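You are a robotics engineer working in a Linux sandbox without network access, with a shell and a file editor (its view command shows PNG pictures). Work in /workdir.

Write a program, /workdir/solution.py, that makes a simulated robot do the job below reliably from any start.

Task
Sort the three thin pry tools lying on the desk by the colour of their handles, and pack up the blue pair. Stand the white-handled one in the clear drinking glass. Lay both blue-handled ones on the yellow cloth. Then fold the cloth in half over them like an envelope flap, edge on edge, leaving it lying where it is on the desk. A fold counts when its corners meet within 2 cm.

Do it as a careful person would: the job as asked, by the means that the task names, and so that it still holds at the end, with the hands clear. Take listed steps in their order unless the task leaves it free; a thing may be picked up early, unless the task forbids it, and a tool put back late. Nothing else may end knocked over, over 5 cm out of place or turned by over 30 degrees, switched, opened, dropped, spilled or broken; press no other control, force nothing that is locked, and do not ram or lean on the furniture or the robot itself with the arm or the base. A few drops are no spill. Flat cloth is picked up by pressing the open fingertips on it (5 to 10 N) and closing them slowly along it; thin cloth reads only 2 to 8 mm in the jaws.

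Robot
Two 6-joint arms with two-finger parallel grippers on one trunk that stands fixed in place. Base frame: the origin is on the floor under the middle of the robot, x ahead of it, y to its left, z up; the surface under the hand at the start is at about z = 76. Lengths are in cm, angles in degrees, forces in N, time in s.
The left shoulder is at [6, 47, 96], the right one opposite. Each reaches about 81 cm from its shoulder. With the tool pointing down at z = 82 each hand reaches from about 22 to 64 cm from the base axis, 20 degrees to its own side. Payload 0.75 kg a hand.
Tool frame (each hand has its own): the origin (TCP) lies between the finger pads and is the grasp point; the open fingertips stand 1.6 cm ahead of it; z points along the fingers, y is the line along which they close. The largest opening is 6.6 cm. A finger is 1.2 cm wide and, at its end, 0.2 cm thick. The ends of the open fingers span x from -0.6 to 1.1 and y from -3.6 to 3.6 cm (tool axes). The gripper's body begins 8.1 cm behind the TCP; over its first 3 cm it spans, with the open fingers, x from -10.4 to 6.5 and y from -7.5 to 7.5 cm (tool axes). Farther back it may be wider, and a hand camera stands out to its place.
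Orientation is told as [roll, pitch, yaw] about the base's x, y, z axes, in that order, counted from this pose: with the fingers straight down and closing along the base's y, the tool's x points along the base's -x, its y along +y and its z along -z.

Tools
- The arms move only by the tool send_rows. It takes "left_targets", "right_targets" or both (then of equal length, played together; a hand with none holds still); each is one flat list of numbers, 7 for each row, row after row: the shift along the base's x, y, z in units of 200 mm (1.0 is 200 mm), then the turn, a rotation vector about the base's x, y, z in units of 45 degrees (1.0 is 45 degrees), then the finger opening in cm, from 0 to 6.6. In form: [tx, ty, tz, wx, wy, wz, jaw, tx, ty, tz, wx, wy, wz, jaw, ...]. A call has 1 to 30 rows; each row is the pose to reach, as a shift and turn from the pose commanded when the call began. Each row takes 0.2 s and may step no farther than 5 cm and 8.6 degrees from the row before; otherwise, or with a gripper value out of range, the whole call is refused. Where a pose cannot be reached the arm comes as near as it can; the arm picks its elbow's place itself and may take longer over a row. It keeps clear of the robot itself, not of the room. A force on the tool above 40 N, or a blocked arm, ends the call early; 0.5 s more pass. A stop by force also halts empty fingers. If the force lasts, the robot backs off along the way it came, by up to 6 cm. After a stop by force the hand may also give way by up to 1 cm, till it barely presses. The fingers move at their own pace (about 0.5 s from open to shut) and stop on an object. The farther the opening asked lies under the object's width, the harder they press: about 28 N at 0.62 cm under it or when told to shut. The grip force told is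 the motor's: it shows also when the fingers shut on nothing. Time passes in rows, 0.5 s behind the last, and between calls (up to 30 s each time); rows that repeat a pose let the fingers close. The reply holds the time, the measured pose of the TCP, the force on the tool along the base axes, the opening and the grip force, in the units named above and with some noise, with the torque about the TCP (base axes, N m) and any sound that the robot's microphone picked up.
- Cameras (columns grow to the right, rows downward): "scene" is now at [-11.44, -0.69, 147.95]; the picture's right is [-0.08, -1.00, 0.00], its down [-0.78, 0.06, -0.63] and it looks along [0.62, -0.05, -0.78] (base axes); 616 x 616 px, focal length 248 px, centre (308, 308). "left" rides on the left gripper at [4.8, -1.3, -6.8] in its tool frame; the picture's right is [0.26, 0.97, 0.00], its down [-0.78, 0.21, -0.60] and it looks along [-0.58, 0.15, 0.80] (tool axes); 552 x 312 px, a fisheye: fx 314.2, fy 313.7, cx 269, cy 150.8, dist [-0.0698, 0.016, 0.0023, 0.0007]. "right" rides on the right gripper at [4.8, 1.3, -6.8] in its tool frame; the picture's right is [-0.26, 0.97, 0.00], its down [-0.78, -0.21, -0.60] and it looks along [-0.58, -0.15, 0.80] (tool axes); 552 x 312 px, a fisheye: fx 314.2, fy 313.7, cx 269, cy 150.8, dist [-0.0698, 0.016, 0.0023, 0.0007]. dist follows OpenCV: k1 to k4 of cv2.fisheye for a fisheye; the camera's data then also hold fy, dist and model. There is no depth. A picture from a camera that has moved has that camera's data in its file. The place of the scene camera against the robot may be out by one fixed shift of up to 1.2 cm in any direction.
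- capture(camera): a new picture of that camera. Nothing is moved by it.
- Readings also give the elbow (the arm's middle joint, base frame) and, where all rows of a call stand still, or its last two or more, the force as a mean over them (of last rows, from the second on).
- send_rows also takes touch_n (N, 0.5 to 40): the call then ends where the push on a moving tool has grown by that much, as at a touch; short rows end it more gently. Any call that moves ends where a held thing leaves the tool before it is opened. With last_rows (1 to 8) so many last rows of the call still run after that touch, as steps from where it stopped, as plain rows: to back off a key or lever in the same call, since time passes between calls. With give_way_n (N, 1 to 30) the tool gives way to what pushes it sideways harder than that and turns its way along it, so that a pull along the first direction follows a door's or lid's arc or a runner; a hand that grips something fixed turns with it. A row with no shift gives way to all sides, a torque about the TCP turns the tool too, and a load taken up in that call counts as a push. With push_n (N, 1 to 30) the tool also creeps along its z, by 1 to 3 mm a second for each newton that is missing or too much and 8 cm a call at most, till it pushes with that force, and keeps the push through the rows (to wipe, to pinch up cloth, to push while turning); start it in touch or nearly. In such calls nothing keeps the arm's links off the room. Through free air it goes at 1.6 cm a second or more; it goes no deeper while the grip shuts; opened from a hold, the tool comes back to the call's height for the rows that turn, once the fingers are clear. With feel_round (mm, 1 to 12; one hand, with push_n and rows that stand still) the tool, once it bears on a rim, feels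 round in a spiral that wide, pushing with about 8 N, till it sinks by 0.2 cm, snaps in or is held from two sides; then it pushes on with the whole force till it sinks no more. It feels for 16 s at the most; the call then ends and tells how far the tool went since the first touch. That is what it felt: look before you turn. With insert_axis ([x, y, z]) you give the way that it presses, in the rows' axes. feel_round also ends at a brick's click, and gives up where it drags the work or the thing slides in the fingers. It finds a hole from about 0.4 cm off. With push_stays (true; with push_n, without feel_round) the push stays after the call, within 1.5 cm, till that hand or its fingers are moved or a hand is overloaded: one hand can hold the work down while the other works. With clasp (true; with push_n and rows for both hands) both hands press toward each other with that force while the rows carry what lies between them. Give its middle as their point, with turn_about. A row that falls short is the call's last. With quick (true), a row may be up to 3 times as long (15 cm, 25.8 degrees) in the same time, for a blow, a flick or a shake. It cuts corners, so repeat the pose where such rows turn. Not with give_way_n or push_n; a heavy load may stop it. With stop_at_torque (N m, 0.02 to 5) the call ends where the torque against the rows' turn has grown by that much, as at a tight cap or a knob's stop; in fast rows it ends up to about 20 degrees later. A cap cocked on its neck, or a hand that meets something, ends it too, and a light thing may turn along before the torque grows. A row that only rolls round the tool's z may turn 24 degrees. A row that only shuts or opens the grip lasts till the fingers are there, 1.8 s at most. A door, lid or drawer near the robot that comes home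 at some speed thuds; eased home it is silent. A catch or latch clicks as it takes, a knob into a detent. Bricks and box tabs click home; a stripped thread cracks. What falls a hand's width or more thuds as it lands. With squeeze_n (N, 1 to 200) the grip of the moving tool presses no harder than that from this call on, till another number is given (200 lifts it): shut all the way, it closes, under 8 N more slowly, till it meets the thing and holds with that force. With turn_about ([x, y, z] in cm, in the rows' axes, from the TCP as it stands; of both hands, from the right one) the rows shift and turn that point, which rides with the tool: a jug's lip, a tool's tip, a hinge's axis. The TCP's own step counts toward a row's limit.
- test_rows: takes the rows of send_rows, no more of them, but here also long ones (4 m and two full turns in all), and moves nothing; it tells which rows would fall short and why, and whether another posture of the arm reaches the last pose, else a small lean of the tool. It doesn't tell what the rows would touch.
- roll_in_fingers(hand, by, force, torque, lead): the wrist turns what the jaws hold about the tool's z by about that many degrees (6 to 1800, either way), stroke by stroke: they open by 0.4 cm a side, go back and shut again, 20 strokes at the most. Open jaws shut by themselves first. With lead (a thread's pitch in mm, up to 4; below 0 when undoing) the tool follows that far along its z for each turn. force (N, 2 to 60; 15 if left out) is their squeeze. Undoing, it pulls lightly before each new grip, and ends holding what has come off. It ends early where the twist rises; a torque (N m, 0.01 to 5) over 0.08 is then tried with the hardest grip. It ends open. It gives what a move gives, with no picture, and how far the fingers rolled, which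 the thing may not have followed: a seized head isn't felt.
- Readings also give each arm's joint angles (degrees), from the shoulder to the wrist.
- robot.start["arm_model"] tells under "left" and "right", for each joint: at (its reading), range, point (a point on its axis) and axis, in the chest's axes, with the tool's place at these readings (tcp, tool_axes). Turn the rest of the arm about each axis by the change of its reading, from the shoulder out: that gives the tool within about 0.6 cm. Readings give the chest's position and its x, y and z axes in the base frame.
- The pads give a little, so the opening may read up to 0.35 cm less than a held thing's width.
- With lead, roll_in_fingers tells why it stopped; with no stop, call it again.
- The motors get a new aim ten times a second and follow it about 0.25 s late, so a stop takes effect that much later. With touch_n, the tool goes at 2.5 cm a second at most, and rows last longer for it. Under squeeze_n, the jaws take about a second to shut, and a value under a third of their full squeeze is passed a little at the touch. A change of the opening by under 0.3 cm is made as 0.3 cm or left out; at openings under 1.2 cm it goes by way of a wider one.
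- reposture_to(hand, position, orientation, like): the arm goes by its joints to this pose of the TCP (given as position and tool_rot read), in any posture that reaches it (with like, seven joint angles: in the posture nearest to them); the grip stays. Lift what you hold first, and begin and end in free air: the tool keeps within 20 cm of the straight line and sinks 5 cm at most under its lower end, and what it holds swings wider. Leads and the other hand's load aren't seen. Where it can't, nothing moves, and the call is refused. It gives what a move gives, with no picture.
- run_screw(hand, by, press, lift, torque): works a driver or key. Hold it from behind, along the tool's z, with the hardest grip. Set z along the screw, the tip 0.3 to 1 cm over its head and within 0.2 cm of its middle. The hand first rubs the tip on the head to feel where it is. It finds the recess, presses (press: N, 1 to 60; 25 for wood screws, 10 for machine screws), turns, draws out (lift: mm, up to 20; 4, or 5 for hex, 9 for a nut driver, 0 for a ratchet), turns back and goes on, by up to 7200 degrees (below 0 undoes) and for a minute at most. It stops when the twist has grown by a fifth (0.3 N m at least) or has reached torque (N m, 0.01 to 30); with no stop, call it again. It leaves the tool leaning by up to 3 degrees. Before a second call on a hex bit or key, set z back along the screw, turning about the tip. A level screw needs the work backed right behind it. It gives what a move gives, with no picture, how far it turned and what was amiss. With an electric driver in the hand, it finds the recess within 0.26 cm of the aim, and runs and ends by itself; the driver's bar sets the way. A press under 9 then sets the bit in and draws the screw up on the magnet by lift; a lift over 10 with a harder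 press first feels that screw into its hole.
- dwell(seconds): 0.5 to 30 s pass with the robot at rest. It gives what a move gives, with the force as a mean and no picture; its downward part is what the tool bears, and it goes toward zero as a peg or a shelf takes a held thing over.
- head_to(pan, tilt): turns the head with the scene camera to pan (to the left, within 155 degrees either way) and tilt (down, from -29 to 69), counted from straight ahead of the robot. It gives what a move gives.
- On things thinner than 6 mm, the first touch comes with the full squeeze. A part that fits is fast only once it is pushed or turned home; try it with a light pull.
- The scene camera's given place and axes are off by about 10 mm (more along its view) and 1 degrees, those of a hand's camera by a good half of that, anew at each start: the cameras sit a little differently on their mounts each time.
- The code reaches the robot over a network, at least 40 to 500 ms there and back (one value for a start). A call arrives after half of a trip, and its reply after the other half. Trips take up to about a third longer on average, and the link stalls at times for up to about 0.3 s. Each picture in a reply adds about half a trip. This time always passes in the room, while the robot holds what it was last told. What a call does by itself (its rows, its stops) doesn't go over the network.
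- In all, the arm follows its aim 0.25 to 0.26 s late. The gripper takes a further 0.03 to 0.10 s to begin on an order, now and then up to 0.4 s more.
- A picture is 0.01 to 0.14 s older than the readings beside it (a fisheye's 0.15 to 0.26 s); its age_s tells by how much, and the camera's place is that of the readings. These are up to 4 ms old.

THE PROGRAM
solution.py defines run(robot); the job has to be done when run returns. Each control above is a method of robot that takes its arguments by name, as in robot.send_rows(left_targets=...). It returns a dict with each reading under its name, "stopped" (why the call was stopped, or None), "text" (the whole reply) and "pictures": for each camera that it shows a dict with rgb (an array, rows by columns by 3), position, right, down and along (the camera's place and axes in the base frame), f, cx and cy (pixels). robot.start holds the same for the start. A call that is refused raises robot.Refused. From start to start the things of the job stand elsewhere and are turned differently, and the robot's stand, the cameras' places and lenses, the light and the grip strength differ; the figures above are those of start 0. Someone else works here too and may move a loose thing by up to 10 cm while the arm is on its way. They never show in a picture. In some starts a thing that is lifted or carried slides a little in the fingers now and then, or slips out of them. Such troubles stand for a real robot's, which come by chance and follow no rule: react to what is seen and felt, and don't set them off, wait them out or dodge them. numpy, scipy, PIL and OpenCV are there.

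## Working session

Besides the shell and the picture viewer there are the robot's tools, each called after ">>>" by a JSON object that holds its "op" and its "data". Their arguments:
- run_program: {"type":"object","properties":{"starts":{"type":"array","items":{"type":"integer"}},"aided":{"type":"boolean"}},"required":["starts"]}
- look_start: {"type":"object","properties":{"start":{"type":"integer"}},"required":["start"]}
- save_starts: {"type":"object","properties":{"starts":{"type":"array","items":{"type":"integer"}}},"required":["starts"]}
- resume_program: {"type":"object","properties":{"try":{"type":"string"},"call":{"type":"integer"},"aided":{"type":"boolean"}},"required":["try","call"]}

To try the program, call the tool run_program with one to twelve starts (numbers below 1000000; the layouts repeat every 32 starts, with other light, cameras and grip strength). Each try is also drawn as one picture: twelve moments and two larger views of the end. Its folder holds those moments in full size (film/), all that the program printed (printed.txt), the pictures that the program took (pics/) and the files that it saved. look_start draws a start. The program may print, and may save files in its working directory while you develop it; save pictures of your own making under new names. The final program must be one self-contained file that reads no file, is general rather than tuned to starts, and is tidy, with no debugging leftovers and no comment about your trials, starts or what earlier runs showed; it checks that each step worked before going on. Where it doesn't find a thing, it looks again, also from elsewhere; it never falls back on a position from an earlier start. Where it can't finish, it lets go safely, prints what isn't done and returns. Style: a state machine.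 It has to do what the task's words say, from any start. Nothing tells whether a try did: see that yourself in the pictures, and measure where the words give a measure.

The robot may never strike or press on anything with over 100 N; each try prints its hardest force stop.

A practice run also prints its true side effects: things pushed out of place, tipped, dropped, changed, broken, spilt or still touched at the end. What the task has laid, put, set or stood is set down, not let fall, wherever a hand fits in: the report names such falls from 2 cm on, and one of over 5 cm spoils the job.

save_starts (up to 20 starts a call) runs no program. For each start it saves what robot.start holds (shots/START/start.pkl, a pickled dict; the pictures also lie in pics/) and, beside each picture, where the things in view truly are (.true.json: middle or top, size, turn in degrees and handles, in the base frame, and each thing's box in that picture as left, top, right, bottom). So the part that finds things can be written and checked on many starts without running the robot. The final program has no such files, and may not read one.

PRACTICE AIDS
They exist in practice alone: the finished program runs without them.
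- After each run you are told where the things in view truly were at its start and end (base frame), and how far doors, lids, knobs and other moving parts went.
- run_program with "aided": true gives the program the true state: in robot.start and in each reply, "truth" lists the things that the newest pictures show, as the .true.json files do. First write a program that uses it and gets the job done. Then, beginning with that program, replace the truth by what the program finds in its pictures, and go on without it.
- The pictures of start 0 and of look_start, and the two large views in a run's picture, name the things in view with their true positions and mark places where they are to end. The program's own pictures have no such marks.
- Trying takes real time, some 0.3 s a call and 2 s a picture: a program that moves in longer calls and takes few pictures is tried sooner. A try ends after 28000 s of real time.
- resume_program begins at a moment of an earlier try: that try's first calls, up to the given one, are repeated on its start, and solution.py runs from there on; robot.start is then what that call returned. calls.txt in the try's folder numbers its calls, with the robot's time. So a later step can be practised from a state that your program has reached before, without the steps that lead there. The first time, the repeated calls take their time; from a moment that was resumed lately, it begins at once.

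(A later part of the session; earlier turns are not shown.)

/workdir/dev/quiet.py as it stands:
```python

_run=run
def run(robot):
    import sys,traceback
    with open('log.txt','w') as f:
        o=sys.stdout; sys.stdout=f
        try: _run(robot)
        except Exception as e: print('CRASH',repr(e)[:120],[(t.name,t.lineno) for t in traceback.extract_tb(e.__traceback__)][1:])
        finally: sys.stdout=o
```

```bash
cd /workdir; ls; ls dev; wc -l dev/*.py; cat dev/mk2.sh; cat dev/p.py; cat dev/lg.sh
```

```text
__pycache__
dev
pics
runs
shots
solution.py
start0
a.png
c1.py
c2.py
c3.py
c4.py
c5.py
c6.py
c7.py
c8.py
cam.py
caps.py
d.py
ds.py
e1.py
e10.py
e11.py
e12.py
e13.py
e14.py
e15.py
e2.py
e3.py
e4.py
e5.py
e6.py
e7.py
e8.py
e9.py
f0.py
f1.py
f2.py
g1.py
g2.py
h.py
lg.sh
lib0.py
lib1.py
m.py
m0.png
m1.png
m2.png
mk.sh
mk2.sh
mont.py
mont2.py
p.py
pl.py
pr.py
quiet.py
solution_029.py
summ.py
t.py
t1.py
t2.py
t3.py
t4.py
t5.py
t6.py
t7.py
t8.py
t9.py
t_035.py.bak
tick
tr.py
v0.py
v1.py
v2.py
white.json
    21 dev/c1.py
     9 dev/c2.py
    12 dev/c3.py
     8 dev/c4.py
    21 dev/c5.py
    10 dev/c6.py
    12 dev/c7.py
    14 dev/c8.py
    24 dev/cam.py
    13 dev/caps.py
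    79 dev/d.py
    23 dev/ds.py
    29 dev/e1.py
    35 dev/e10.py
    28 dev/e11.py
    28 dev/e12.py
    29 dev/e13.py
    14 dev/e14.py
    13 dev/e15.py
    17 dev/e2.py
    17 dev/e3.py
    28 dev/e4.py
    21 dev/e5.py
     7 dev/e6.py
    29 dev/e7.py
    33 dev/e8.py
    33 dev/e9.py
    43 dev/f0.py
     3 dev/f1.py
    25 dev/f2.py
   103 dev/g1.py
    91 dev/g2.py
    31 dev/h.py
    49 dev/lib0.py
   107 dev/lib1.py
   279 dev/m.py
    14 dev/mont.py
    15 dev/mont2.py
     2 dev/p.py
    13 dev/pl.py
    13 dev/pr.py
     9 dev/quiet.py
  1156 dev/solution_029.py
    21 dev/summ.py
   569 dev/t.py
    18 dev/t1.py
    44 dev/t2.py
    12 dev/t3.py
     8 dev/t4.py
    10 dev/t5.py
    12 dev/t6.py
     9 dev/t7.py
     8 dev/t8.py
    11 dev/t9.py
    14 dev/tr.py
    97 dev/v0.py
   182 dev/v1.py
    75 dev/v2.py
  3650 total
#!/bin/bash
cd /workdir; rm -rf dev/tick; mkdir -m 777 dev/tick; cd dev; cat m.py v0.py v1.py v2.py $(for n in "$@"; do echo $n.py; done) quiet.py > ../solution.py; python3 -m py_compile ../solution.py
ONLY_FOLD=False
PAR1=[dict(peak1=12.5,lift1=3.3),dict(peak1=14.5,lift1=4.0)]
#!/bin/bash
for d in /workdir/runs/$1_*; do echo "$(basename $d | cut -c10-): $(cat $d/log.txt | cut -c1-600 | sed 's/ (the readings are.*//; s/; the commanded pose.*//; s/, approached as far.*//; s/the force on the tool passed its limit//' | tr '\n' ' ' | tr -s ' ' | sed 's/\[ /[/g; s/ \]/]/g')"; done | sort -k2 -n
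```

```bash
cd /workdir; cat dev/m.py dev/v0.py
```

```text
import contextlib
from typing import NamedTuple

import cv2
import numpy as np
from scipy import ndimage, optimize
from scipy.spatial.transform import Rotation


# ---------------------------------------------------------------- geometry

DOWN = np.diag([-1.0, 1.0, -1.0])       # tool axes with the fingers straight down
FINGERTIP = np.array([0.0, 0.0, 1.6])   # between the fingertips, in the tool frame
HAND_LENGTH = 21.6                      # from the wrist to the fingertips
REACH = 58.0                            # from the shoulder to the wrist, arm not stretched
OPEN = 6.6

# A pose is one vector: fingertips x, y, z; yaw; lean of the fingers toward x and y; jaw.
XY, XYZ, Z, YAW, LEAN, JAW = slice(0, 2), slice(0, 3), 2, 3, slice(4, 6), 6


def heading(degrees):
    return np.array([np.cos(np.radians(degrees)), np.sin(np.radians(degrees))])


def bearing(vector):
    return np.degrees(np.arctan2(vector[1], vector[0]))


def wrap(degrees):
    return (degrees + 180.0) % 360.0 - 180.0


def length(vector):
    return float(np.linalg.norm(vector))


def pose(xy, z, yaw, lean=(0.0, 0.0), jaw=OPEN):
    return np.array([xy[0], xy[1], z, yaw, lean[0], lean[1], jaw], float)


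def changed(q, xy=None, z=None, yaw=None, lean=None, jaw=None):
    q = q.copy()
    for part, value in ((XY, xy), (Z, z), (YAW, yaw), (LEAN, lean), (JAW, jaw)):
        if value is not None:
            q[part] = value
    return q


def leaning(lean):
    return Rotation.from_rotvec([lean[1], -lean[0], 0.0], degrees=True).as_matrix()


def axes_of(q):
    return leaning(q[LEAN]) @ Rotation.from_euler("z", q[YAW], degrees=True).as_matrix() @ DOWN


def tcp_of(q):
    return q[XYZ] - axes_of(q) @ FINGERTIP


def turn_between(a, b):
    return Rotation.from_matrix(axes_of(b) @ axes_of(a).T).as_rotvec(degrees=True)


def glide(a, b, step=3.0, turn=7.0):
    """Evenly spaced poses after a, up to b."""
    rows = max(length(tcp_of(b) - tcp_of(a)) / step,
               (abs(b[YAW] - a[YAW]) + length(b[LEAN] - a[LEAN])) / turn, 1.0)
    return list(np.linspace(a, b, int(np.ceil(rows)) + 1)[1:])


# ---------------------------------------------------------------- arms

class Setback(Exception):
    """A step did not work; the job goes on from a new look."""


class OutOfReach(Setback):
    """An arm stopped short of a pose."""


class Blocked(Setback):
    """A hand met something on its way down."""


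class Arm:
    def __init__(self, side, start):
        self.side = side
        self.shoulder = (np.array(start["chest position"])
                         + np.array(start["chest axes"]).T @ start["arm_model"][side]["point"][1])
        self.camera_shift = np.zeros(3)
        self.aim = pose((0.0, 0.0), 0.0, 0.0)
        self.read(start)
        self.aim = changed(self.at, jaw=min(self.gap, OPEN))
        self.eye = self.axes.T @ (np.array(start["pictures"][side]["position"]) - self.tcp)

    def read(self, reply):
        side = self.side
        self.tcp = np.array(reply[side + "_position"], float)
        self.axes = Rotation.from_euler("xyz", reply[side + "_tool_rot"], degrees=True).as_matrix() @ DOWN
        self.gap = reply[side + "_finger_gap"]
        self.force = np.array(reply.get(side + "_mean force", reply[side + "_ft_force"]), float)
        fingers = self.axes[:, 2]
        lean = np.degrees(np.arccos(np.clip(-fingers[2], -1, 1))) * heading(bearing(fingers))
        yaw = bearing((leaning(lean).T @ self.axes @ DOWN)[:, 0])
        tip = self.tcp + self.axes @ FINGERTIP
        self.at = pose(tip, tip[2], self.aim[YAW] + wrap(yaw - self.aim[YAW]), lean, self.aim[JAW])

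    @property
    def lag(self):
        return self.at[XYZ] - self.aim[XYZ]

    @property
    def holding(self):
        return self.aim[JAW] == 0.0 and self.gap > 0.06

    def wrist(self, q):
        return q[XYZ] - HAND_LENGTH * axes_of(q)[:, 2]

    def stretch(self, q):
        return length(self.wrist(q) - self.shoulder)

    def drawn_in(self, q):
        """The pose, moved toward the shoulder as far as it takes to be in reach."""
        offset = self.wrist(q) - self.shoulder
        room = np.sqrt(max(REACH ** 2 - offset[Z] ** 2, 0.0))
        return changed(q, xy=q[XY] - max(length(offset[XY]) - room, 0.0) * heading(bearing(offset)))

    def twist(self, q):
        """How far the pose turns the hand from the middle of the wrist's range."""
        return wrap(q[YAW] - bearing(self.wrist(q) - self.shoulder))

    def unwound(self, q):
        """The same pose with its yaw counted the way the wrist can get there."""
        return changed(q, yaw=bearing(self.wrist(q) - self.shoulder) + self.twist(q))

    def viewpoint(self, point, distance, yaw, off_fingers=27.0, jaw=OPEN):
        """The steepest pose in reach whose camera sees the point so many degrees off the fingers' axis."""
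        ray = np.array([-np.sin(np.radians(off_fingers)), -self.eye[1] / 10.0, np.cos(np.radians(off_fingers))])
        for slant in range(16, 52, 3):
            q = pose((0.0, 0.0), 0.0, yaw, (slant - off_fingers) * heading(yaw), jaw)
            q[XYZ] = point - axes_of(q) @ (self.eye - FINGERTIP + distance * ray)
            if self.stretch(q) < REACH - 1.0:
                break
        return self.unwound(q)

    def rows(self, path):
        origin = tcp_of(self.aim)
        return [float(v) for q in path
                for v in (*(tcp_of(q) - origin) / 20.0, *turn_between(self.aim, q) / 45.0, q[JAW])]


class Rig:
    """Moves the arms and keeps track of what they were last told."""

    def __init__(self, robot):
        self.robot = robot
        self.arms = [Arm(side, robot.start) for side in ("left", "right")]

    def read(self, reply):
        for arm in self.arms:
            arm.read(reply)

    def can_follow(self, arm, path):
        picks = np.unique(np.linspace(0, len(path) - 1, 30).round().astype(int))
        try:
            reply = self.robot.test_rows(**{arm.side + "_targets": arm.rows([path[i] for i in picks])})
        except self.robot.Refused:
            return False
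        return "fall short" not in reply["text"]

    def play(self, paths):
        """Plays one list of poses for each arm, all together."""
        count = max(len(path) for path in paths.values())
        paths = {arm: path + path[-1:] * (count - len(path)) for arm, path in paths.items()}
        for first in range(0, count, 30):
            parts = {arm: path[first:first + 30] for arm, path in paths.items()}
            reply = self.robot.send_rows(**{arm.side + "_targets": arm.rows(part) for arm, part in parts.items()})
            for arm, part in parts.items():
                arm.aim = part[-1].copy()
            self.read(reply)
            shortfall = next((key for key in reply if "out of reach" in key), None)
            if reply["stopped"] or shortfall:
                for arm in parts:
                    arm.aim = arm.at.copy()
                raise Setback(reply["stopped"]) if reply["stopped"] else OutOfReach(shortfall)

    def move(self, arm, *poses, step=3.0, rest=0):
        path = [arm.aim]
        for q in poses:
            path += glide(path[-1], q, step)
        self.play({arm: path[1:] + path[-1:] * rest})

    def shift(self, arm, by, step=3.0, rest=0):
        q = arm.aim.copy()
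        q[XYZ] += by
        self.move(arm, q, step=step, rest=rest)

    def route(self, arm, q, height):
        """Up to the height, across, and down to the pose."""
        q = arm.unwound(q)
        above = [arm.drawn_in(changed(end, z=height)) if end[Z] < height else end for end in (arm.aim, q)]
        path = [arm.aim]
        for stop in (*above, q):
            if length(stop - path[-1]) > 1e-6:
                path += glide(path[-1], stop)
        return path[1:] or [q]

    def travel(self, arm, q, height):
        self.play({arm: self.route(arm, q, height)})

    def steer(self, goals, step=0.6, within=0.2):
        """Brings each arm's fingertips to its point in short moves that make up for the lag as it changes."""
        lags = {arm: arm.lag for arm in goals}
        moves = max((length(goal - arm.at[XYZ]) for arm, goal in goals.items()), default=0.0) / step + 8
        for _ in range(int(moves)):
            paths = {}
            for arm, goal in goals.items():
                error = goal - arm.at[XYZ]
                if length(error) > within and length(arm.lag - lags[arm]) < 4.5:
                    q = arm.aim.copy()
                    q[XY] += error[XY] * step / max(length(error[XY]), step)
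                    q[Z] += np.clip(error[Z], -step, step)
                    paths[arm] = [q]
            if not paths:
                return
            self.play(paths)
            if any(arm.force[2] > 17.0 for arm in paths):
                raise Blocked("something is under the hand")

    def press(self, arm, spot, force):
        """Lowers the fingertips onto a spot in small steps until they bear on it."""
        top, first_force = arm.at[Z], arm.force[2]
        free_force, free_lag, least_force = first_force, arm.lag[Z], np.inf
        for _ in range(26):
            high = arm.at[Z] > spot[Z] + 0.9
            sideways = np.clip(spot[XY] - arm.at[XY], -0.2, 0.2) * high
            self.shift(arm, (*sideways, -0.25), rest=2)
            least_force = min(least_force, arm.force[2])
            if arm.at[Z] > spot[Z] + 0.9 and arm.force[2] - least_force > 5.0:
                raise Blocked("something is under the fingers")
            if high or top - arm.at[Z] < 0.25:
                free_force, free_lag = arm.force[2], arm.lag[Z]
            elif arm.lag[Z] - free_lag < 0.08:
                free_force, free_lag = min(arm.force[2], free_force + 1.0), arm.lag[Z]
            elif arm.force[2] - free_force > force - 1.5:
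                return
            if arm.force[2] - first_force > 25.0 or arm.at[Z] < spot[Z] - 1.5:
                break
        raise Setback("no touch at the height of the desk")

    def ease(self, arm):
        """Takes the load off fingertips that bear on something."""
        touch = arm.at[Z]
        self.shift(arm, (0.0, 0.0, 0.3), rest=1)
        for _ in range(24):
            if arm.at[Z] > touch + 0.025:
                return
            self.shift(arm, (0.0, 0.0, 0.12), rest=1)

    def grip(self, arms, jaws):
        """Goes through finger openings without moving the hands, taking up again where a call ends early."""
        for first in range(len(jaws)):
            try:
                return self.play({arm: [changed(arm.aim, jaw=jaw) for jaw in jaws[first:]] for arm in arms})
            except Setback:
                if first == len(jaws) - 1:
                    raise

    def look(self, arm):
        self.play({arm: [arm.aim]})
        return View(self.robot.capture(camera=arm.side)["pictures"][arm.side], arm.axes @ arm.camera_shift)

    def look_from(self, arm, q, height):
        """Takes a picture from the pose, or from as near to it as the arm gets."""
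        with contextlib.suppress(OutOfReach):
            self.travel(arm, arm.drawn_in(q), height)
        return self.look(arm)


# ---------------------------------------------------------------- pictures

def balanced(rgb):
    """The picture with its colour cast taken out, judged by its brightest pale parts."""
    low, high = rgb.min(axis=-1), rgb.max(axis=-1)
    pale = (low > 0.7 * high) & (high > 120.0)
    if pale.mean() < 0.02:
        return rgb
    white = np.median(rgb[pale & (low >= np.median(low[pale]))], axis=0)
    return rgb * (white.mean() / white)


class View:
    """A picture together with the camera that took it, shifted and turned to where that truly sits."""

    def __init__(self, picture, shift=0.0, turn=np.eye(3)):
        self.rgb = balanced(np.asarray(picture["rgb"], np.float32))
        self.origin = np.array(picture["position"], float) + shift
        self.axes = turn @ np.array([picture[key] for key in ("right", "down", "along")], float)
        self.focal = np.array([picture["f"], picture.get("fy", picture["f"])])
        self.centre = np.array([picture["cx"], picture["cy"]])
        self.dist = picture.get("dist")

    def pixels(self, points):
        local = (np.asarray(points, float) - self.origin) @ self.axes.T
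        if self.dist is None:
            scale = 1.0 / np.maximum(local[..., 2], 1e-3)
        else:
            radius = np.hypot(local[..., 0], local[..., 1]) + 1e-9
            angle = np.minimum(np.arctan2(radius, local[..., 2]), 1.5)
            scale = angle * np.polyval([*self.dist[::-1], 1.0], angle ** 2) / radius
        return local[..., :2] * scale[..., None] * self.focal + self.centre

    def sample(self, points):
        """The colours at a grid of points in the room, and which of the points are in the picture."""
        pixels = self.pixels(points).astype(np.float32)
        inside = np.all((pixels >= 0) & (pixels <= np.array(self.rgb.shape[1::-1]) - 1), axis=-1)
        return cv2.remap(self.rgb, pixels, None, cv2.INTER_LINEAR, borderMode=cv2.BORDER_REPLICATE), inside


class Plan:
    """A level rectangle of the room as a view shows it, drawn to scale; its columns run along the yaw."""

    def __init__(self, view, centre, half, z, cell, yaw=0.0):
        self.cell = cell
        self.along, self.across = (np.arange(-round(h / cell), round(h / cell) + 1) * cell
                                   for h in np.broadcast_to(half, 2))
        self.xy = (np.asarray(centre[:2]) + self.along[None, :, None] * heading(yaw)
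                   + self.across[:, None, None] * heading(yaw + 90.0))
        self.rgb, self.seen = view.sample(np.dstack([self.xy, np.full(self.xy.shape[:2], z)]))

    def cells(self, cm):
        return max(1, int(round(cm / self.cell)))

    def blur(self, image, cm):
        return cv2.GaussianBlur(image, (0, 0), cm / self.cell)


def yellow(rgb):
    red, green, blue = np.moveaxis(rgb, -1, 0)
    return (red > 70) & (green < 1.1 * red) & (green > 0.58 * red) & (blue < 0.58 * green)


def blueness(rgb):
    red, green, blue = np.moveaxis(rgb, -1, 0)
    return np.minimum(blue - red, 3.0 * (blue - 0.85 * green)) / (blue + 25.0)


def dark(rgb):
    return rgb.max(axis=-1) < 75


def camera_shift(view, arm):
    """How far a hand's camera sits from its given place, in the tool frame, judged by the fingertips."""
    brightness = cv2.GaussianBlur(view.rgb[..., :2].max(axis=-1), (0, 0), 0.8)
    tips, found = [], []
    for side in (-1.0, 1.0):
        tip = arm.tcp + arm.axes @ [0.4, side * (arm.gap / 2 + 0.05), FINGERTIP[2]]
        expected = view.pixels(tip)
        outward = view.pixels(tip + arm.axes @ [0.3, -0.1 * side, 0.3]) - expected
        rows, columns = np.indices(brightness.shape)
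        window = np.hypot(columns - expected[0], rows - expected[1]) < 80
        finger, ground = np.percentile(brightness[window], [4, 70])
        parts, _ = ndimage.label(ndimage.binary_opening(brightness < 0.6 * finger + 0.4 * ground))
        shape = np.isin(parts, [p for p in np.unique(parts[-1]) if p]) & window
        if ground < finger + 50 or not shape.any():
            return None
        points = np.argwhere(shape)[:, ::-1]
        apex = points[np.argmax(points @ outward)]
        if not 0.03 < shape[np.hypot(columns - apex[0], rows - apex[1]) < 14].mean() < 0.36:
            return None
        tips.append(tip)
        found.append(apex + outward / length(outward))
    fit = optimize.least_squares(lambda s: (view.pixels(np.array(tips) - arm.axes @ s) - found).ravel(), np.zeros(3))
    return fit.x if np.abs(fit.fun).max() < 4.0 and length(fit.x) < 3.0 else None
```

```bash
cd /workdir; cat dev/v1.py dev/v2.py
```

```text
# ---------------------------------------------------------------- finding things

TOOL_LENGTH, HANDLE_LENGTH, TOOL_RADIUS = 13.4, 7.4, 0.35
GLASS_RADIUS, GLASS_HEIGHT, GLASS_FLOOR = 3.85, 9.2, 1.2
CLOTH_THICKNESS = 0.35


class Tool:
    """A pry tool lying flat; its yaw points from the handle to the blade."""

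    def __init__(self, middle, yaw, score):
        self.middle, self.yaw, self.score = np.asarray(middle, float), yaw, score

    def point(self, from_butt):
        return self.middle + (from_butt - TOOL_LENGTH / 2) * heading(self.yaw)


def thin_lines(rgb, cell):
    """How clearly, from 0 to 1, each cell lies on a thin line that runs along the rows."""
    def cells(cm):
        return int(round(cm / cell))

    def smooth(image, cm):
        return cv2.GaussianBlur(image, (1, 0), 0.01, sigmaY=cm / cell)

    light = cv2.blur(np.log(rgb[..., ::2] + 30.0), (cells(1.2) | 1, 1))
    ridge = cv2.dilate(np.abs(smooth(light, 0.07) - smooth(light, 0.35)), np.ones((cells(0.6) | 1, 1), np.uint8))
    beside = np.roll(ridge, cells(1.5), 0), np.roll(ridge, -cells(1.5), 0)
    level = smooth(light, 0.2)
    step = np.abs(np.roll(level, cells(1.0), 0) - np.roll(level, -cells(1.0), 0))
    clear = ridge - 1.5 * np.minimum(*beside) - 0.25 * step - 0.003
    return np.clip(np.maximum(clear[..., 0], clear[..., 1]) / 0.015, 0.0, 1.0)


def blue_tools(view, centre, half, desk, cell):
    plan = Plan(view, centre, half, desk + TOOL_RADIUS, cell)
    blue = plan.blur(blueness(plan.rgb), 0.06) * plan.seen
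    parts, count = ndimage.label(blue > 0.2, np.ones((3, 3)))
    tools = []
    for label, box in enumerate(ndimage.find_objects(parts), 1):
        inside = parts[box] == label
        if inside.sum() * cell ** 2 < 1.0:
            continue
        points = plan.xy[box][inside & (blue[box] > 0.45 * blue[box][inside].max())]
        middle = points.mean(axis=0)
        spread, axes = np.linalg.eigh(np.cov(points.T))
        width, extent = np.sqrt(12.0 * np.abs(spread))
        handles = 1 if width * extent < 7.6 else 2      # two that touch show as one patch
        if not (4.5 < extent < 7.0 + 2.5 * handles and width < 1.5 * handles):
            continue
        strip = Plan(view, middle, (11.0, 2.5), desk + TOOL_RADIUS, 0.1, bearing(axes[:, 1]))
        line = (thin_lines(strip.rgb, strip.cell) * strip.seen)[np.abs(strip.across) < 0.25].max(axis=0)
        blade = {sign: line[np.abs(sign * strip.along - extent / 2 - 3.0) < 2.3].mean() for sign in (-1, 1)}
        sign = max(blade, key=blade.get)
        joint = middle + sign * axes[:, 1] * extent / 2
        tools += handles * [Tool(joint - sign * axes[:, 1] * (HANDLE_LENGTH - TOOL_LENGTH / 2),
                                 bearing(sign * axes[:, 1]), blade[sign] - blade[-sign])]
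    return tools


def white_tool_along(view, middle, yaw, desk):
    """Fits a white-handled tool to a line seen near the given one."""
    best = None
    for turn in np.arange(-6.0, 6.1, 1.0):
        strip = Plan(view, middle, (12.0, 2.5), desk + TOOL_RADIUS, 0.05, yaw + turn)
        known = strip.seen & ~dark(strip.blur(strip.rgb, 0.3))
        light = np.log(strip.rgb[..., 2] + 30.0)
        body = np.abs(strip.along) < TOOL_LENGTH / 2
        bands = light - cv2.blur(light, (1, strip.cells(1.0) | 1))
        sharp = np.abs(cv2.blur(bands * known, (strip.cells(5.0) | 1, 1))) ** 2
        sharp = ndimage.gaussian_filter1d(sharp[:, body].mean(axis=1), 0.2 / strip.cell)
        row = np.argmax(sharp * (np.abs(strip.across) < 0.8))
        if best is None or sharp[row] > best[0]:
            best = sharp[row], strip, known, light, row, yaw + turn
    _, strip, known, light, row, yaw = best
    off = np.abs(strip.across - strip.across[row])
    sides = [np.log(strip.rgb[known & body & (np.abs(strip.across - strip.across[row] - side) < 0.3)[:, None]] + 30.0)
             for side in (-1.1, 1.1)]
    if (min(map(len, sides)) < 100 or min(side.std(axis=0).max() for side in sides) > 0.13
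            or np.abs(np.median(sides[0], axis=0) - np.median(sides[1], axis=0)).max() > 0.2):
        return None
    known = known[off < 0.6].all(axis=0)
    line = thin_lines(strip.rgb, strip.cell)[off < 0.15].max(axis=0)
    bar = light[off < 0.2].mean(axis=0) - light[(off > 0.38) & (off < 0.65)].mean(axis=0)
    bar = np.clip(bar / 0.06, -1.0, 1.0)
    fits = []
    for sign in (-1.0, 1.0):
        for offset in np.arange(-3.0, 3.01, 0.1):
            s = sign * (strip.along - offset) + TOOL_LENGTH / 2
            handle, blade = known & (s > 0) & (s < HANDLE_LENGTH), known & (s > HANDLE_LENGTH) & (s < TOOL_LENGTH)
            beyond = known & (np.abs(s - TOOL_LENGTH / 2 - np.sign(s) * (TOOL_LENGTH / 2 + 1.5)) < 1.2)
            if min(handle.sum(), blade.sum()) * strip.cell > 3.0:
                score = (0.3 * line[handle].mean() + 0.4 * line[blade].mean()
                         + 0.2 * (bar[handle].mean() - bar[blade].mean()) - line[beyond].sum() * strip.cell / 6.0)
                fits.append((score, sign, offset, strip.rgb[off < 0.2][:, handle].reshape(-1, 3)))
    if not fits:
        return None
    score, sign, offset, colours = max(fits, key=lambda fit: fit[0])
    colour = np.percentile(colours, 30, axis=0)
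    if colour.min() < max(0.72 * colour.max(), 0.65 * np.percentile(strip.rgb[strip.seen].max(axis=1), 75)):
        return None
    middle = middle + offset * heading(yaw) + strip.across[row] * heading(yaw + 90.0)
    return Tool(middle, wrap(yaw + 90.0 - 90.0 * sign), score)


def white_tools(view, centre, half, desk):
    plan = Plan(view, centre, half, desk + TOOL_RADIUS, 0.1)
    size = len(plan.along)
    usable = plan.seen & ~dark(plan.blur(plan.rgb, 0.3)) & (plan.blur(blueness(plan.rgb), 0.4) < 0.1)
    layers = np.dstack([plan.rgb, usable]).astype(np.float32)
    lines = []
    for yaw in np.arange(0.0, 180.0, 4.0):
        turn = cv2.getRotationMatrix2D((size // 2, size // 2), yaw, 1.0)
        turned = cv2.warpAffine(layers, turn, (size, size), borderMode=cv2.BORDER_CONSTANT)
        line = thin_lines(turned[..., :3], plan.cell) * cv2.erode(turned[..., 3], np.ones((9, 1), np.uint8))
        score = (2.0 * cv2.blur(line, (plan.cells(TOOL_LENGTH), 5))
                 - 1.3 * cv2.blur(line, (plan.cells(1.3 * TOOL_LENGTH), 5)))
        for _ in range(2):
            _, peak, _, (column, row) = cv2.minMaxLoc(score)
            middle = centre + plan.along[column] * heading(yaw) + plan.across[row] * heading(yaw + 90.0)
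            lines.append((peak, middle, yaw))
            cv2.circle(score, (column, row), plan.cells(3.0), 0.0, -1)
    distinct = []
    for peak, middle, yaw in sorted(lines, key=lambda found: -found[0]):
        if peak > 0.35 and len(distinct) < 6 and all(length(middle - other) > 2.0 for other, _ in distinct):
            distinct.append((middle, yaw))
    tools = [white_tool_along(view, middle, yaw, desk) for middle, yaw in distinct]
    return sorted((tool for tool in tools if tool), key=lambda tool: -tool.score)


def glass_rim(view, centre, half, desk):
    """The middle of the ring that looks most like the glass's rim, and how much of the ring shows."""
    plan = Plan(view, centre, half + GLASS_RADIUS + 0.5, desk + GLASS_HEIGHT, 0.1)
    light = np.log(plan.rgb[..., 1] + 30.0)
    known = (plan.seen & ~ndimage.binary_dilation(dark(plan.blur(plan.rgb, 0.35)), iterations=4)).astype(np.float32)
    light = plan.blur(light, 0.09)
    xx, yy, xy = (cv2.Sobel(light, cv2.CV_32F, *order, ksize=3) / 4.0 for order in ((2, 0), (0, 2), (1, 1)))
    margin = plan.cells(GLASS_RADIUS + 0.5)
    angles = np.arange(0.0, 360.0, 5.0)
    ridges = []
    for c, s in map(heading, angles[:len(angles) // 2]):
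        across = c * c * xx + 2 * c * s * xy + s * s * yy
        along = s * s * xx - 2 * c * s * xy + c * c * yy
        ridges.append(np.clip((across - 2.0 * np.abs(along)) / 0.012, 0.0, 1.0) * known)
    best = (None, 0.0)
    for radius in GLASS_RADIUS + np.arange(-0.3, 0.31, 0.075):
        votes = weight = 0.0
        for index, angle in enumerate(angles):
            dx, dy = np.round(radius / plan.cell * heading(angle)).astype(int)
            part = np.s_[margin + dy:len(light) - margin + dy, margin + dx:len(light) - margin + dx]
            votes = votes + ridges[index % len(ridges)][part]
            weight = weight + known[part]
        share = votes / np.maximum(weight, 0.7 * len(angles))
        row, column = np.unravel_index(np.argmax(share), share.shape)
        if share[row, column] > best[1]:
            best = (plan.xy[margin + row, margin + column], float(share[row, column]))
    return best


def behind_glass(view, point, glass, desk):
    """Whether a view shows a point of the desk through the glass."""
    shares = np.linspace(0.0, GLASS_HEIGHT / (view.origin[Z] - desk), 8)
    return any(length(point + share * (view.origin[XY] - point) - glass) < GLASS_RADIUS + 0.7 for share in shares)


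def bar_across_rim(view, glass, toward, desk):
    """How clearly a pale bar reaches out of the glass over its rim, about toward a bearing; 1 is clear."""
    best = 0.0
    for angle in toward + np.arange(-70.0, 71.0, 2.5):
        for turn in np.arange(-30.0, 31.0, 7.5):
            strip = Plan(view, glass + GLASS_RADIUS * heading(angle), (2.6, 1.0), desk + GLASS_HEIGHT, 0.07, angle + turn)
            light = np.log(strip.rgb[..., 2] + 30.0)
            bands = light - cv2.blur(light, (1, strip.cells(0.7) | 1))
            middle = np.abs(strip.across) < 0.55
            inner, outer = (np.median(bands[middle][:, part], axis=1) for part in (strip.along < -0.4, strip.along > 0.4))
            rim = light[:, np.abs(strip.along) < 0.4].min(axis=1)
            gap = rim[np.abs(strip.across) < 0.2].mean() - max(rim[strip.across > 0.6].mean(), rim[strip.across < -0.6].mean())
            if strip.seen.all():
                best = max(best, min(inner.std() / 0.02, outer.std() / 0.02, gap / 0.3))
    return best


def find_cloth(view, desk):
    """The corners of the largest solid yellow patch on the desk, counterclockwise, or None."""
    plan = Plan(view, (40.0, 0.0), (60.0, 110.0), desk + CLOTH_THICKNESS, 0.25)
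    patch = ndimage.binary_fill_holes(yellow(plan.rgb) & plan.seen)
    disc = cv2.getStructuringElement(cv2.MORPH_ELLIPSE, (plan.cells(2.5) | 1,) * 2)
    parts, count = ndimage.label(cv2.morphologyEx(patch.astype(np.uint8), cv2.MORPH_OPEN, disc))
    best = (None, 0.0)
    for label in range(1, count + 1):
        points = plan.xy[parts == label].astype(np.float32)
        box = cv2.minAreaRect(points)
        area = len(points) * plan.cell ** 2
        solid = area / max(np.prod(box[1]), 1.0)
        if area > 250.0 and solid > 0.75 and max(box[1]) < 45.0 and area * solid ** 4 > best[1]:
            best = (cv2.boxPoints(box).astype(float), area * solid ** 4)
    return best[0]


def is_square(corners):
    sides = np.linalg.norm(np.roll(corners, 1, axis=0) - corners, axis=1)
    return sides.min() > 0.88 * sides.max()


def trailing_corner(view, middle, ahead, size, desk):
    """The corner of a part-folded cloth that still points out beyond the fold, or None."""
    plan = Plan(view, middle, 0.75 * size, desk + CLOTH_THICKNESS, 0.2, ahead)
    parts, _ = ndimage.label(ndimage.binary_opening(yellow(plan.rgb) & plan.seen, iterations=2))
    near_half = parts[np.abs(plan.across) < size / 4][:, np.abs(plan.along + size / 4) < size / 4]
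    if not near_half.any():
        return None
    cloth = parts == 1 + np.argmax(np.bincount(near_half.ravel())[1:])
    rows = np.flatnonzero(cloth.sum(axis=1) > plan.cells(size / 4))
    if len(rows) < plan.cells(size / 2):
        return None
    far = len(plan.along) - 1 - np.argmax(cloth[rows, ::-1], axis=1)
    tip = int(np.median(np.flatnonzero(far == far.max())))
    if far[tip] - np.percentile(far, 30) < plan.cells(2.5) or min(tip, len(rows) - tip) < plan.cells(3.0):
        return None
    return plan.xy[rows[tip], far[tip]]


def is_folded(view, size, desk):
    """Whether the cloth shows as a plain rectangle of half its size."""
    corners = find_cloth(view, desk)
    if corners is None:
        return False
    short, long = sorted(np.diff(corners[:3], axis=0), key=length)
    plan = Plan(view, corners.mean(axis=0), (length(long) / 2 - 2.5, length(short) / 2 - 2.5),
                desk + CLOTH_THICKNESS, 0.2, bearing(long))
    return abs(length(short) / size - 0.5) < 0.08 and length(long) > 0.9 * size and yellow(plan.rgb).mean() > 0.995


def cloth_corner(view, near, outward, z, half=5.0, by_finger=True):
    """The tip of the cloth farthest along a bearing and the way that it points, or None where it is hidden."""
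    plan = Plan(view, near, half, z, 0.05, outward)
    cloth = ndimage.binary_opening(yellow(plan.rgb) & plan.seen, iterations=2)
    parts, count = ndimage.label(cloth)
    inner = np.bincount(parts[:, plan.along < 0.0].ravel(), minlength=count + 1)[1:]
    if not count or inner.max() * plan.cell ** 2 < 2.0:
        return None
    rows, columns = np.nonzero(parts == 1 + np.argmax(inner))
    tip = columns >= columns.max() - 2
    point = plan.xy[rows[tip], columns[tip]].mean(axis=0) + 0.15 * heading(outward)
    around = Plan(view, point, 0.4, z, 0.05, outward)
    behind = Plan(view, point - 1.2 * heading(outward), 0.35, z, 0.05, outward)
    if (columns.max() > len(plan.along) - 4 or not around.seen.all() or by_finger and finger(around.rgb).mean() > 0.1
            or yellow(behind.rgb).mean() < 0.7):
        return None
    body = plan.xy[rows, columns]
    return point, bearing(point - body[np.linalg.norm(body - point, axis=1) < 3.0].mean(axis=0))


def finger(rgb):
    return dark(rgb) & (rgb[..., 1] < 1.25 * rgb[..., 0] + 8.0)
```

```bash
cd /workdir; sed -n 1,300p dev/t.py
```

```text
# ---------------------------------------------------------------- the job

DESK = 76.0
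CLOTH_TOP = DESK + 0.4
SKIM, LOW, CLEAR, HIGH = DESK + np.array([4.3, 6.0, 17.0, 24.0])    # heights to travel at
GRIP_FROM_BUTT = {"white": 2.7, "blue": 4.2}
PACKING_DEPTHS = (9.5, 6.5)                                 # of the blue tools, from the cloth's near edge
PINCH_JAW, PINCH_GAP, PINCH_FORCE = 3.5, 0.7, 7.0           # the outer finger starts just beyond the tip
PAD_OFFSET = 0.25                                           # of the finger pads from the TCP
LEFT, RIGHT = 1, -1
SEARCH = ((2, 4), (2, 14), (12, 4), (2, -6), (-4, 4), (12, 16), (12, -10), (0, 24), (2, -20), (20, 4))


class Swing(NamedTuple):
    """The way of a held corner. Its tip lies beyond the fingers, so they stop short of and inside their target."""
    peak: float         # height of the arch
    lift: float         # extra height on the way down
    short: float
    inside: float
    bow: float          # of the way toward the cloth's middle
    turn: float         # of the hand, outward


BOTH_CORNERS = Swing(peak=13.0, lift=1.5, short=1.6, inside=1.55, bow=0.0, turn=33.0)
FIRST_CORNER = Swing(peak=10.0, lift=2.3, short=2.1, inside=0.3, bow=0.0, turn=33.0)
SECOND_CORNER = Swing(peak=12.0, lift=1.5, short=0.9, inside=1.1, bow=0.0, turn=38.0)


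class Cloth:
    """The spread cloth. Its near edge stays; its far edge is folded over onto that."""

    def __init__(self, corners):
        edges = np.roll(corners, 1, axis=0) - corners
        self.size = np.linalg.norm(edges, axis=1).mean()
        self.middle = corners.mean(axis=0)
        self.ahead = bearing(self.middle - min(corners + edges / 2, key=length))

    def vector(self, far, left):
        return far * heading(self.ahead) + left * heading(self.ahead + 90.0)

    def point(self, depth, left):
        return self.middle + self.vector(depth - self.size / 2, left)

    def place(self, point):
        """A point's depth behind the near edge and its distance to the left of the middle."""
        offset = point - self.point(0.0, 0.0)
        return offset @ heading(self.ahead), offset @ heading(self.ahead + 90.0)

    def near_corner(self, side):
        return self.point(0.0, side * self.size / 2)

    def far_corner(self, side):
        return self.point(self.size, side * self.size / 2)

    def will_cover(self, tool):
        ends = [self.place(tool.point(along)) for along in (0.0, TOOL_LENGTH)]
        return all(1.5 < depth < self.size / 2 - 1.5 and abs(left) < self.size / 2 - 1.0 for depth, left in ends)


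class Grip:
    """A hand's hold on a far corner of the cloth."""

    def __init__(self, side, corner, diagonal):
        self.side, self.corner, self.diagonal = side, corner, diagonal
        self.target = None      # the near corner that it goes to
        self.yaw_ahead = None   # the hand's yaw with the outer finger on the far side
        self.askew = 0.0        # between the jaws and the corner's diagonal
        self.inset = 0.0        # of the fingers along the far edge, to keep clear of things beside the cloth
        self.lean = 0.0         # of the hand as it pinched; a leaning hand leaves a shorter tip

    def before_target(self, cloth, swing, distance):
        """Where the fingers are to be when the corner has that distance left to go."""
        short, inside = [swing.short, swing.inside] + 2.0 * (heading(45.0 + self.side * self.askew) - heading(45.0))
        short -= 0.036 * self.lean
        distance = max(distance - short, 0.0)
        return (self.target + cloth.vector(short, -self.side * (inside + self.inset + swing.bow * distance))
                + distance * heading(bearing(self.corner - self.target)))


class Job:
    """A state machine: each state is a method that returns the next one."""

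    def __init__(self, robot):
        self.robot = robot
        self.rig = Rig(robot)
        self.todo = ["stand the white tool in the glass", "lay both blue tools on the cloth", "fold the cloth"]
        self.arm = None             # the arm that handles the tools
        self.cloth = None
        self.scene_turn = np.eye(3)
        self.tool_spot = None       # where the tools lay at first
        self.last_seen = {}         # where a tool of each colour was last seen or held
        self.picked_at = None
        self.glass = None
        self.leans_toward = None
        self.packed = []
        self.landed = []            # the sides whose far corner has been folded over
        self.grips = {}             # by arm
        self.after_setback = {self.stand_white: self.pick_white, self.lay_blue: self.check_blue,
                              self.check_white: self.pick_white, self.pinch_corners: self.check_cloth,
                              self.carry_flap: self.check_cloth, self.land_flap: self.check_cloth,
                              self.release_flap: self.check_cloth, self.check_fold: self.check_cloth}

    @property
    def swing(self):
        return BOTH_CORNERS if len(self.grips) == 2 else SECOND_CORNER if self.landed else FIRST_CORNER

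    def run(self):
        state, setbacks = self.look_round, {}
        while state:
            try:
                state = state()
            except (Setback, self.robot.Refused) as trouble:
                print(f"{state.__name__}: {trouble}")
                setbacks[state] = setbacks.get(state, 0) + 1
                state = self.recover(state) if setbacks[state] < 6 else None
        self.finish()

    # ------------------------------------------------------------ states

    def look_round(self):
        """Finds the cloth, checks the cameras by it and chooses the arm for the tools."""
        self.park()
        scene = self.see_cloth()
        self.note_tool_spot(scene)
        self.arm = min(self.rig.arms, key=lambda arm: length(self.tool_spot - arm.shoulder[XY]))
        for arm in sorted(self.rig.arms, key=lambda arm: arm is self.arm):
            self.check_camera(arm)
            if arm is not self.arm:
                self.park()
        self.align_scene_camera(scene)
        return self.find_glass

    def find_glass(self):
        for view, point in self.views_round():
            glass, share = glass_rim(view, point + self.cloth.vector(8.0, 0.0), 16.0, DESK)
            if share > 0.45 and self.cloth.place(glass)[0] < self.cloth.size and self.see_glass(glass, 24.0, 26.0):
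                return self.stand_white if self.arm.holding else self.pick_white
        raise Setback("the glass is not to be seen")

    def pick_white(self):
        self.pick("white")
        return self.stand_white

    def stand_white(self):
        """Tips the hand until the tool hangs blade down, and sets it on the bottom of the glass."""
        arm, rig = self.arm, self.rig
        if not self.see_glass(self.glass, 20.0, 18.0):
            return self.find_glass
        standing, path = self.way_into_glass()
        rig.play({arm: path})
        rig.steer({arm: standing[XYZ] + [0.0, 0.0, GLASS_HEIGHT + 0.5]}, 1.0, 0.3)
        rig.steer({arm: standing[XYZ]}, 0.8)
        self.expect_held()
        rig.grip([arm], [1.3, 1.6, 2.0, 2.5, 3.5, 3.5])
        rig.shift(arm, [0.0, 0.0, 3.0] - 4.0 * axes_of(arm.aim)[:, 2], 1.5)
        rig.move(arm, arm.drawn_in(changed(arm.aim, z=HIGH, lean=arm.aim[LEAN] / 2, jaw=OPEN)))
        return self.check_white

    def check_white(self):
        for distance in (24.0, 19.0, 29.0):
            view = self.see_glass(self.glass, distance, 24.0)
            if view and bar_across_rim(view, self.glass, self.leans_toward, DESK) > 0.75:
                self.todo.pop(0)
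                return self.pick_blue
        raise Setback("the white tool is not to be seen in the glass")

    def pick_blue(self):
        self.pick("blue")
        return self.lay_blue

    def lay_blue(self):
        """Sets the tool down along the near edge, on the half of the cloth that stays."""
        arm, rig, cloth = self.arm, self.rig, self.cloth
        taken = [cloth.place(tool.middle)[0] for tool in self.packed]
        laid = self.packing_pose(max(PACKING_DEPTHS, key=lambda depth: min((abs(depth - other) for other in taken),
                                                                           default=depth)))
        path = rig.route(arm, changed(laid, z=SKIM), SKIM)
        if any(length(q[XY] + along * heading(q[YAW]) - self.glass) < GLASS_RADIUS + 2.0
               for q in path for along in (0.0, 5.0, 9.5)):
            path = rig.route(arm, changed(laid, z=SKIM), CLEAR)
        rig.play({arm: path})
        below = Plan(rig.look(arm), laid[XY], 3.5, CLOTH_TOP, 0.1)
        if yellow(below.rgb[below.seen & ~finger(below.rgb) & (blueness(below.rgb) < 0.1)]).mean() < 0.5:
            self.park()
            self.see_cloth()
            raise Setback("the cloth is not under the tool")
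        rig.steer({arm: laid[XYZ] + [0.0, 0.0, 1.2]}, 1.0, 0.3)
        rig.steer({arm: laid[XYZ]}, 0.4)
        self.expect_held()
        rig.grip([arm], [1.3, 1.6, 2.0, 2.0])
        rig.shift(arm, (0.0, 0.0, 6.0), 1.5)
        return self.check_blue

    def check_blue(self):
        arm = self.arm
        laid = self.packing_pose(np.mean(PACKING_DEPTHS))
        spot = laid[XY] + heading(laid[YAW])
        view = self.rig.look_from(arm, arm.viewpoint(np.r_[spot, CLOTH_TOP], 25.0, laid[YAW], 30.0), LOW)
        self.packed = [tool for tool in blue_tools(view, spot, 18.0, CLOTH_TOP, 0.1) if self.cloth.will_cover(tool)]
        if len(self.packed) < 2:
            return self.pick_blue
        self.todo.pop(0)
        return self.check_cloth

    def check_cloth(self):
        """Sees how far the fold has got and chooses the corners to take: both, where both arms reach."""
        left, right = self.rig.arms
        self.grips = {}
        self.park()
        scene = self.see_scene()
        corners = find_cloth(scene, DESK)
        nearer = min(left, right, key=lambda arm: length(self.cloth.middle - arm.shoulder[XY]))
        if corners is not None and is_square(corners):
            self.cloth = cloth = Cloth(corners)
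            self.landed = []
            self.grips = {arm: Grip(side, cloth.far_corner(side), cloth.ahead + 45.0 * side)
                          for arm, side in ((left, LEFT), (right, RIGHT))}
            if any(self.pinch_pose(arm, grip) is None for arm, grip in self.grips.items()):
                self.grips = {nearer: self.grips[nearer]}
                self.grips[nearer].inset = 0.7
            return self.pinch_corners
        cloth = self.cloth
        tip = trailing_corner(scene, cloth.middle, cloth.ahead, cloth.size, DESK)
        if tip is None or len(self.landed) == 2:
            return self.check_fold
        side = -self.landed[0] if self.landed else np.sign(cloth.place(tip)[1])
        self.grips = {nearer: Grip(side, tip, cloth.ahead)}
        return self.pinch_corners

    def pinch_corners(self):
        for arm, grip in self.grips.items():
            self.pinch(arm, grip)
        return self.carry_flap

    def carry_flap(self):
        """Carries the held corners over in an arch, turning the hands so that the cloth hangs untwisted."""
        cloth, swing = self.cloth, self.swing
        self.rig.steer({arm: np.r_[arm.at[XY] + cloth.vector(-0.8, 0.0), DESK + 3.5]
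                        for arm in self.grips if arm.at[Z] < DESK + 2.0}, 1.0, 0.9)
        arches = {}
        for arm, grip in self.grips.items():
            grip.target = cloth.near_corner(grip.side)
            end = pose(grip.before_target(cloth, swing, 8.0), DESK + min(8.0 + swing.lift, swing.peak - 0.7),
                       grip.yaw_ahead - grip.side * swing.turn - grip.askew, cloth.vector(3.0, 0.0))
            while arm.stretch(end) > REACH - 1.0 and length(end[LEAN]) < 30.0:
                end[LEAN] += heading(bearing(end[XY] - arm.shoulder[XY]))
            top = min(DESK + swing.peak, end[Z] + length(end[XY] - arm.at[XY]) / 2)
            arches[arm] = arch(arm.at, end, top)
        self.rig.play(arches)
        return self.land_flap

    def land_flap(self):
        """Draws the held corners down to the near corners, watching where those lie."""
        rig, cloth, grips, swing = self.rig, self.cloth, self.grips, self.swing
        seen = set()
        for distance, height in ((5.0, 5.0 + swing.lift), (swing.short + 0.8, 2.4 + 0.6 * swing.lift), (0.0, 2.3)):
            for arm, grip in grips.items():
                found = cloth_corner(rig.look(arm), grip.target, cloth.ahead + 135.0 * grip.side, CLOTH_TOP, 5.0, False)
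                if found and length(found[0] - grip.target) < (2.0 if arm in seen else 5.0):
                    grip.target = found[0]
                    seen.add(arm)
            rig.steer({arm: np.r_[grip.before_target(cloth, swing, distance), DESK + height]
                       for arm, grip in grips.items()}, 0.7)
        if not all(arm.holding for arm in grips):
            raise Setback("a corner slipped out of the fingers")
        return self.release_flap

    def release_flap(self):
        rig, grips = self.rig, self.grips
        rig.grip(grips, [0.6, 1.2, 1.8, 2.4, 3.0, 3.0])
        self.landed += [grip.side for grip in grips.values()]
        rig.play({arm: glide(arm.aim, arm.drawn_in(changed(arm.aim, z=arm.aim[Z] + 8.0)), 1.0) for arm in grips})
        return self.check_cloth

    def check_fold(self):
        if not self.landed:
            self.see_cloth()
            raise Setback("the cloth is not as it was")
        if len(self.landed) == 2 and is_folded(self.see_scene(), self.cloth.size, DESK):
            self.todo.pop(0)
        return None

    # ------------------------------------------------------------ looking

    def see_scene(self):
        return View(self.robot.capture(camera="scene")["pictures"]["scene"], turn=self.scene_turn)

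    def see_cloth(self):
        """Turns the head to the spread cloth and notes where it lies."""
        for pan in (None, 0.0, -40.0, 40.0, -80.0, 80.0):
            if pan is not None:
                self.robot.head_to(pan=pan, tilt=50.0)
            scene = self.see_scene()
            corners = find_cloth(scene, DESK)
            if corners is None:
                continue
            sight = np.r_[corners.mean(axis=0), DESK] - scene.origin
            if sight @ scene.axes[2] < 0.998 * length(sight):
```

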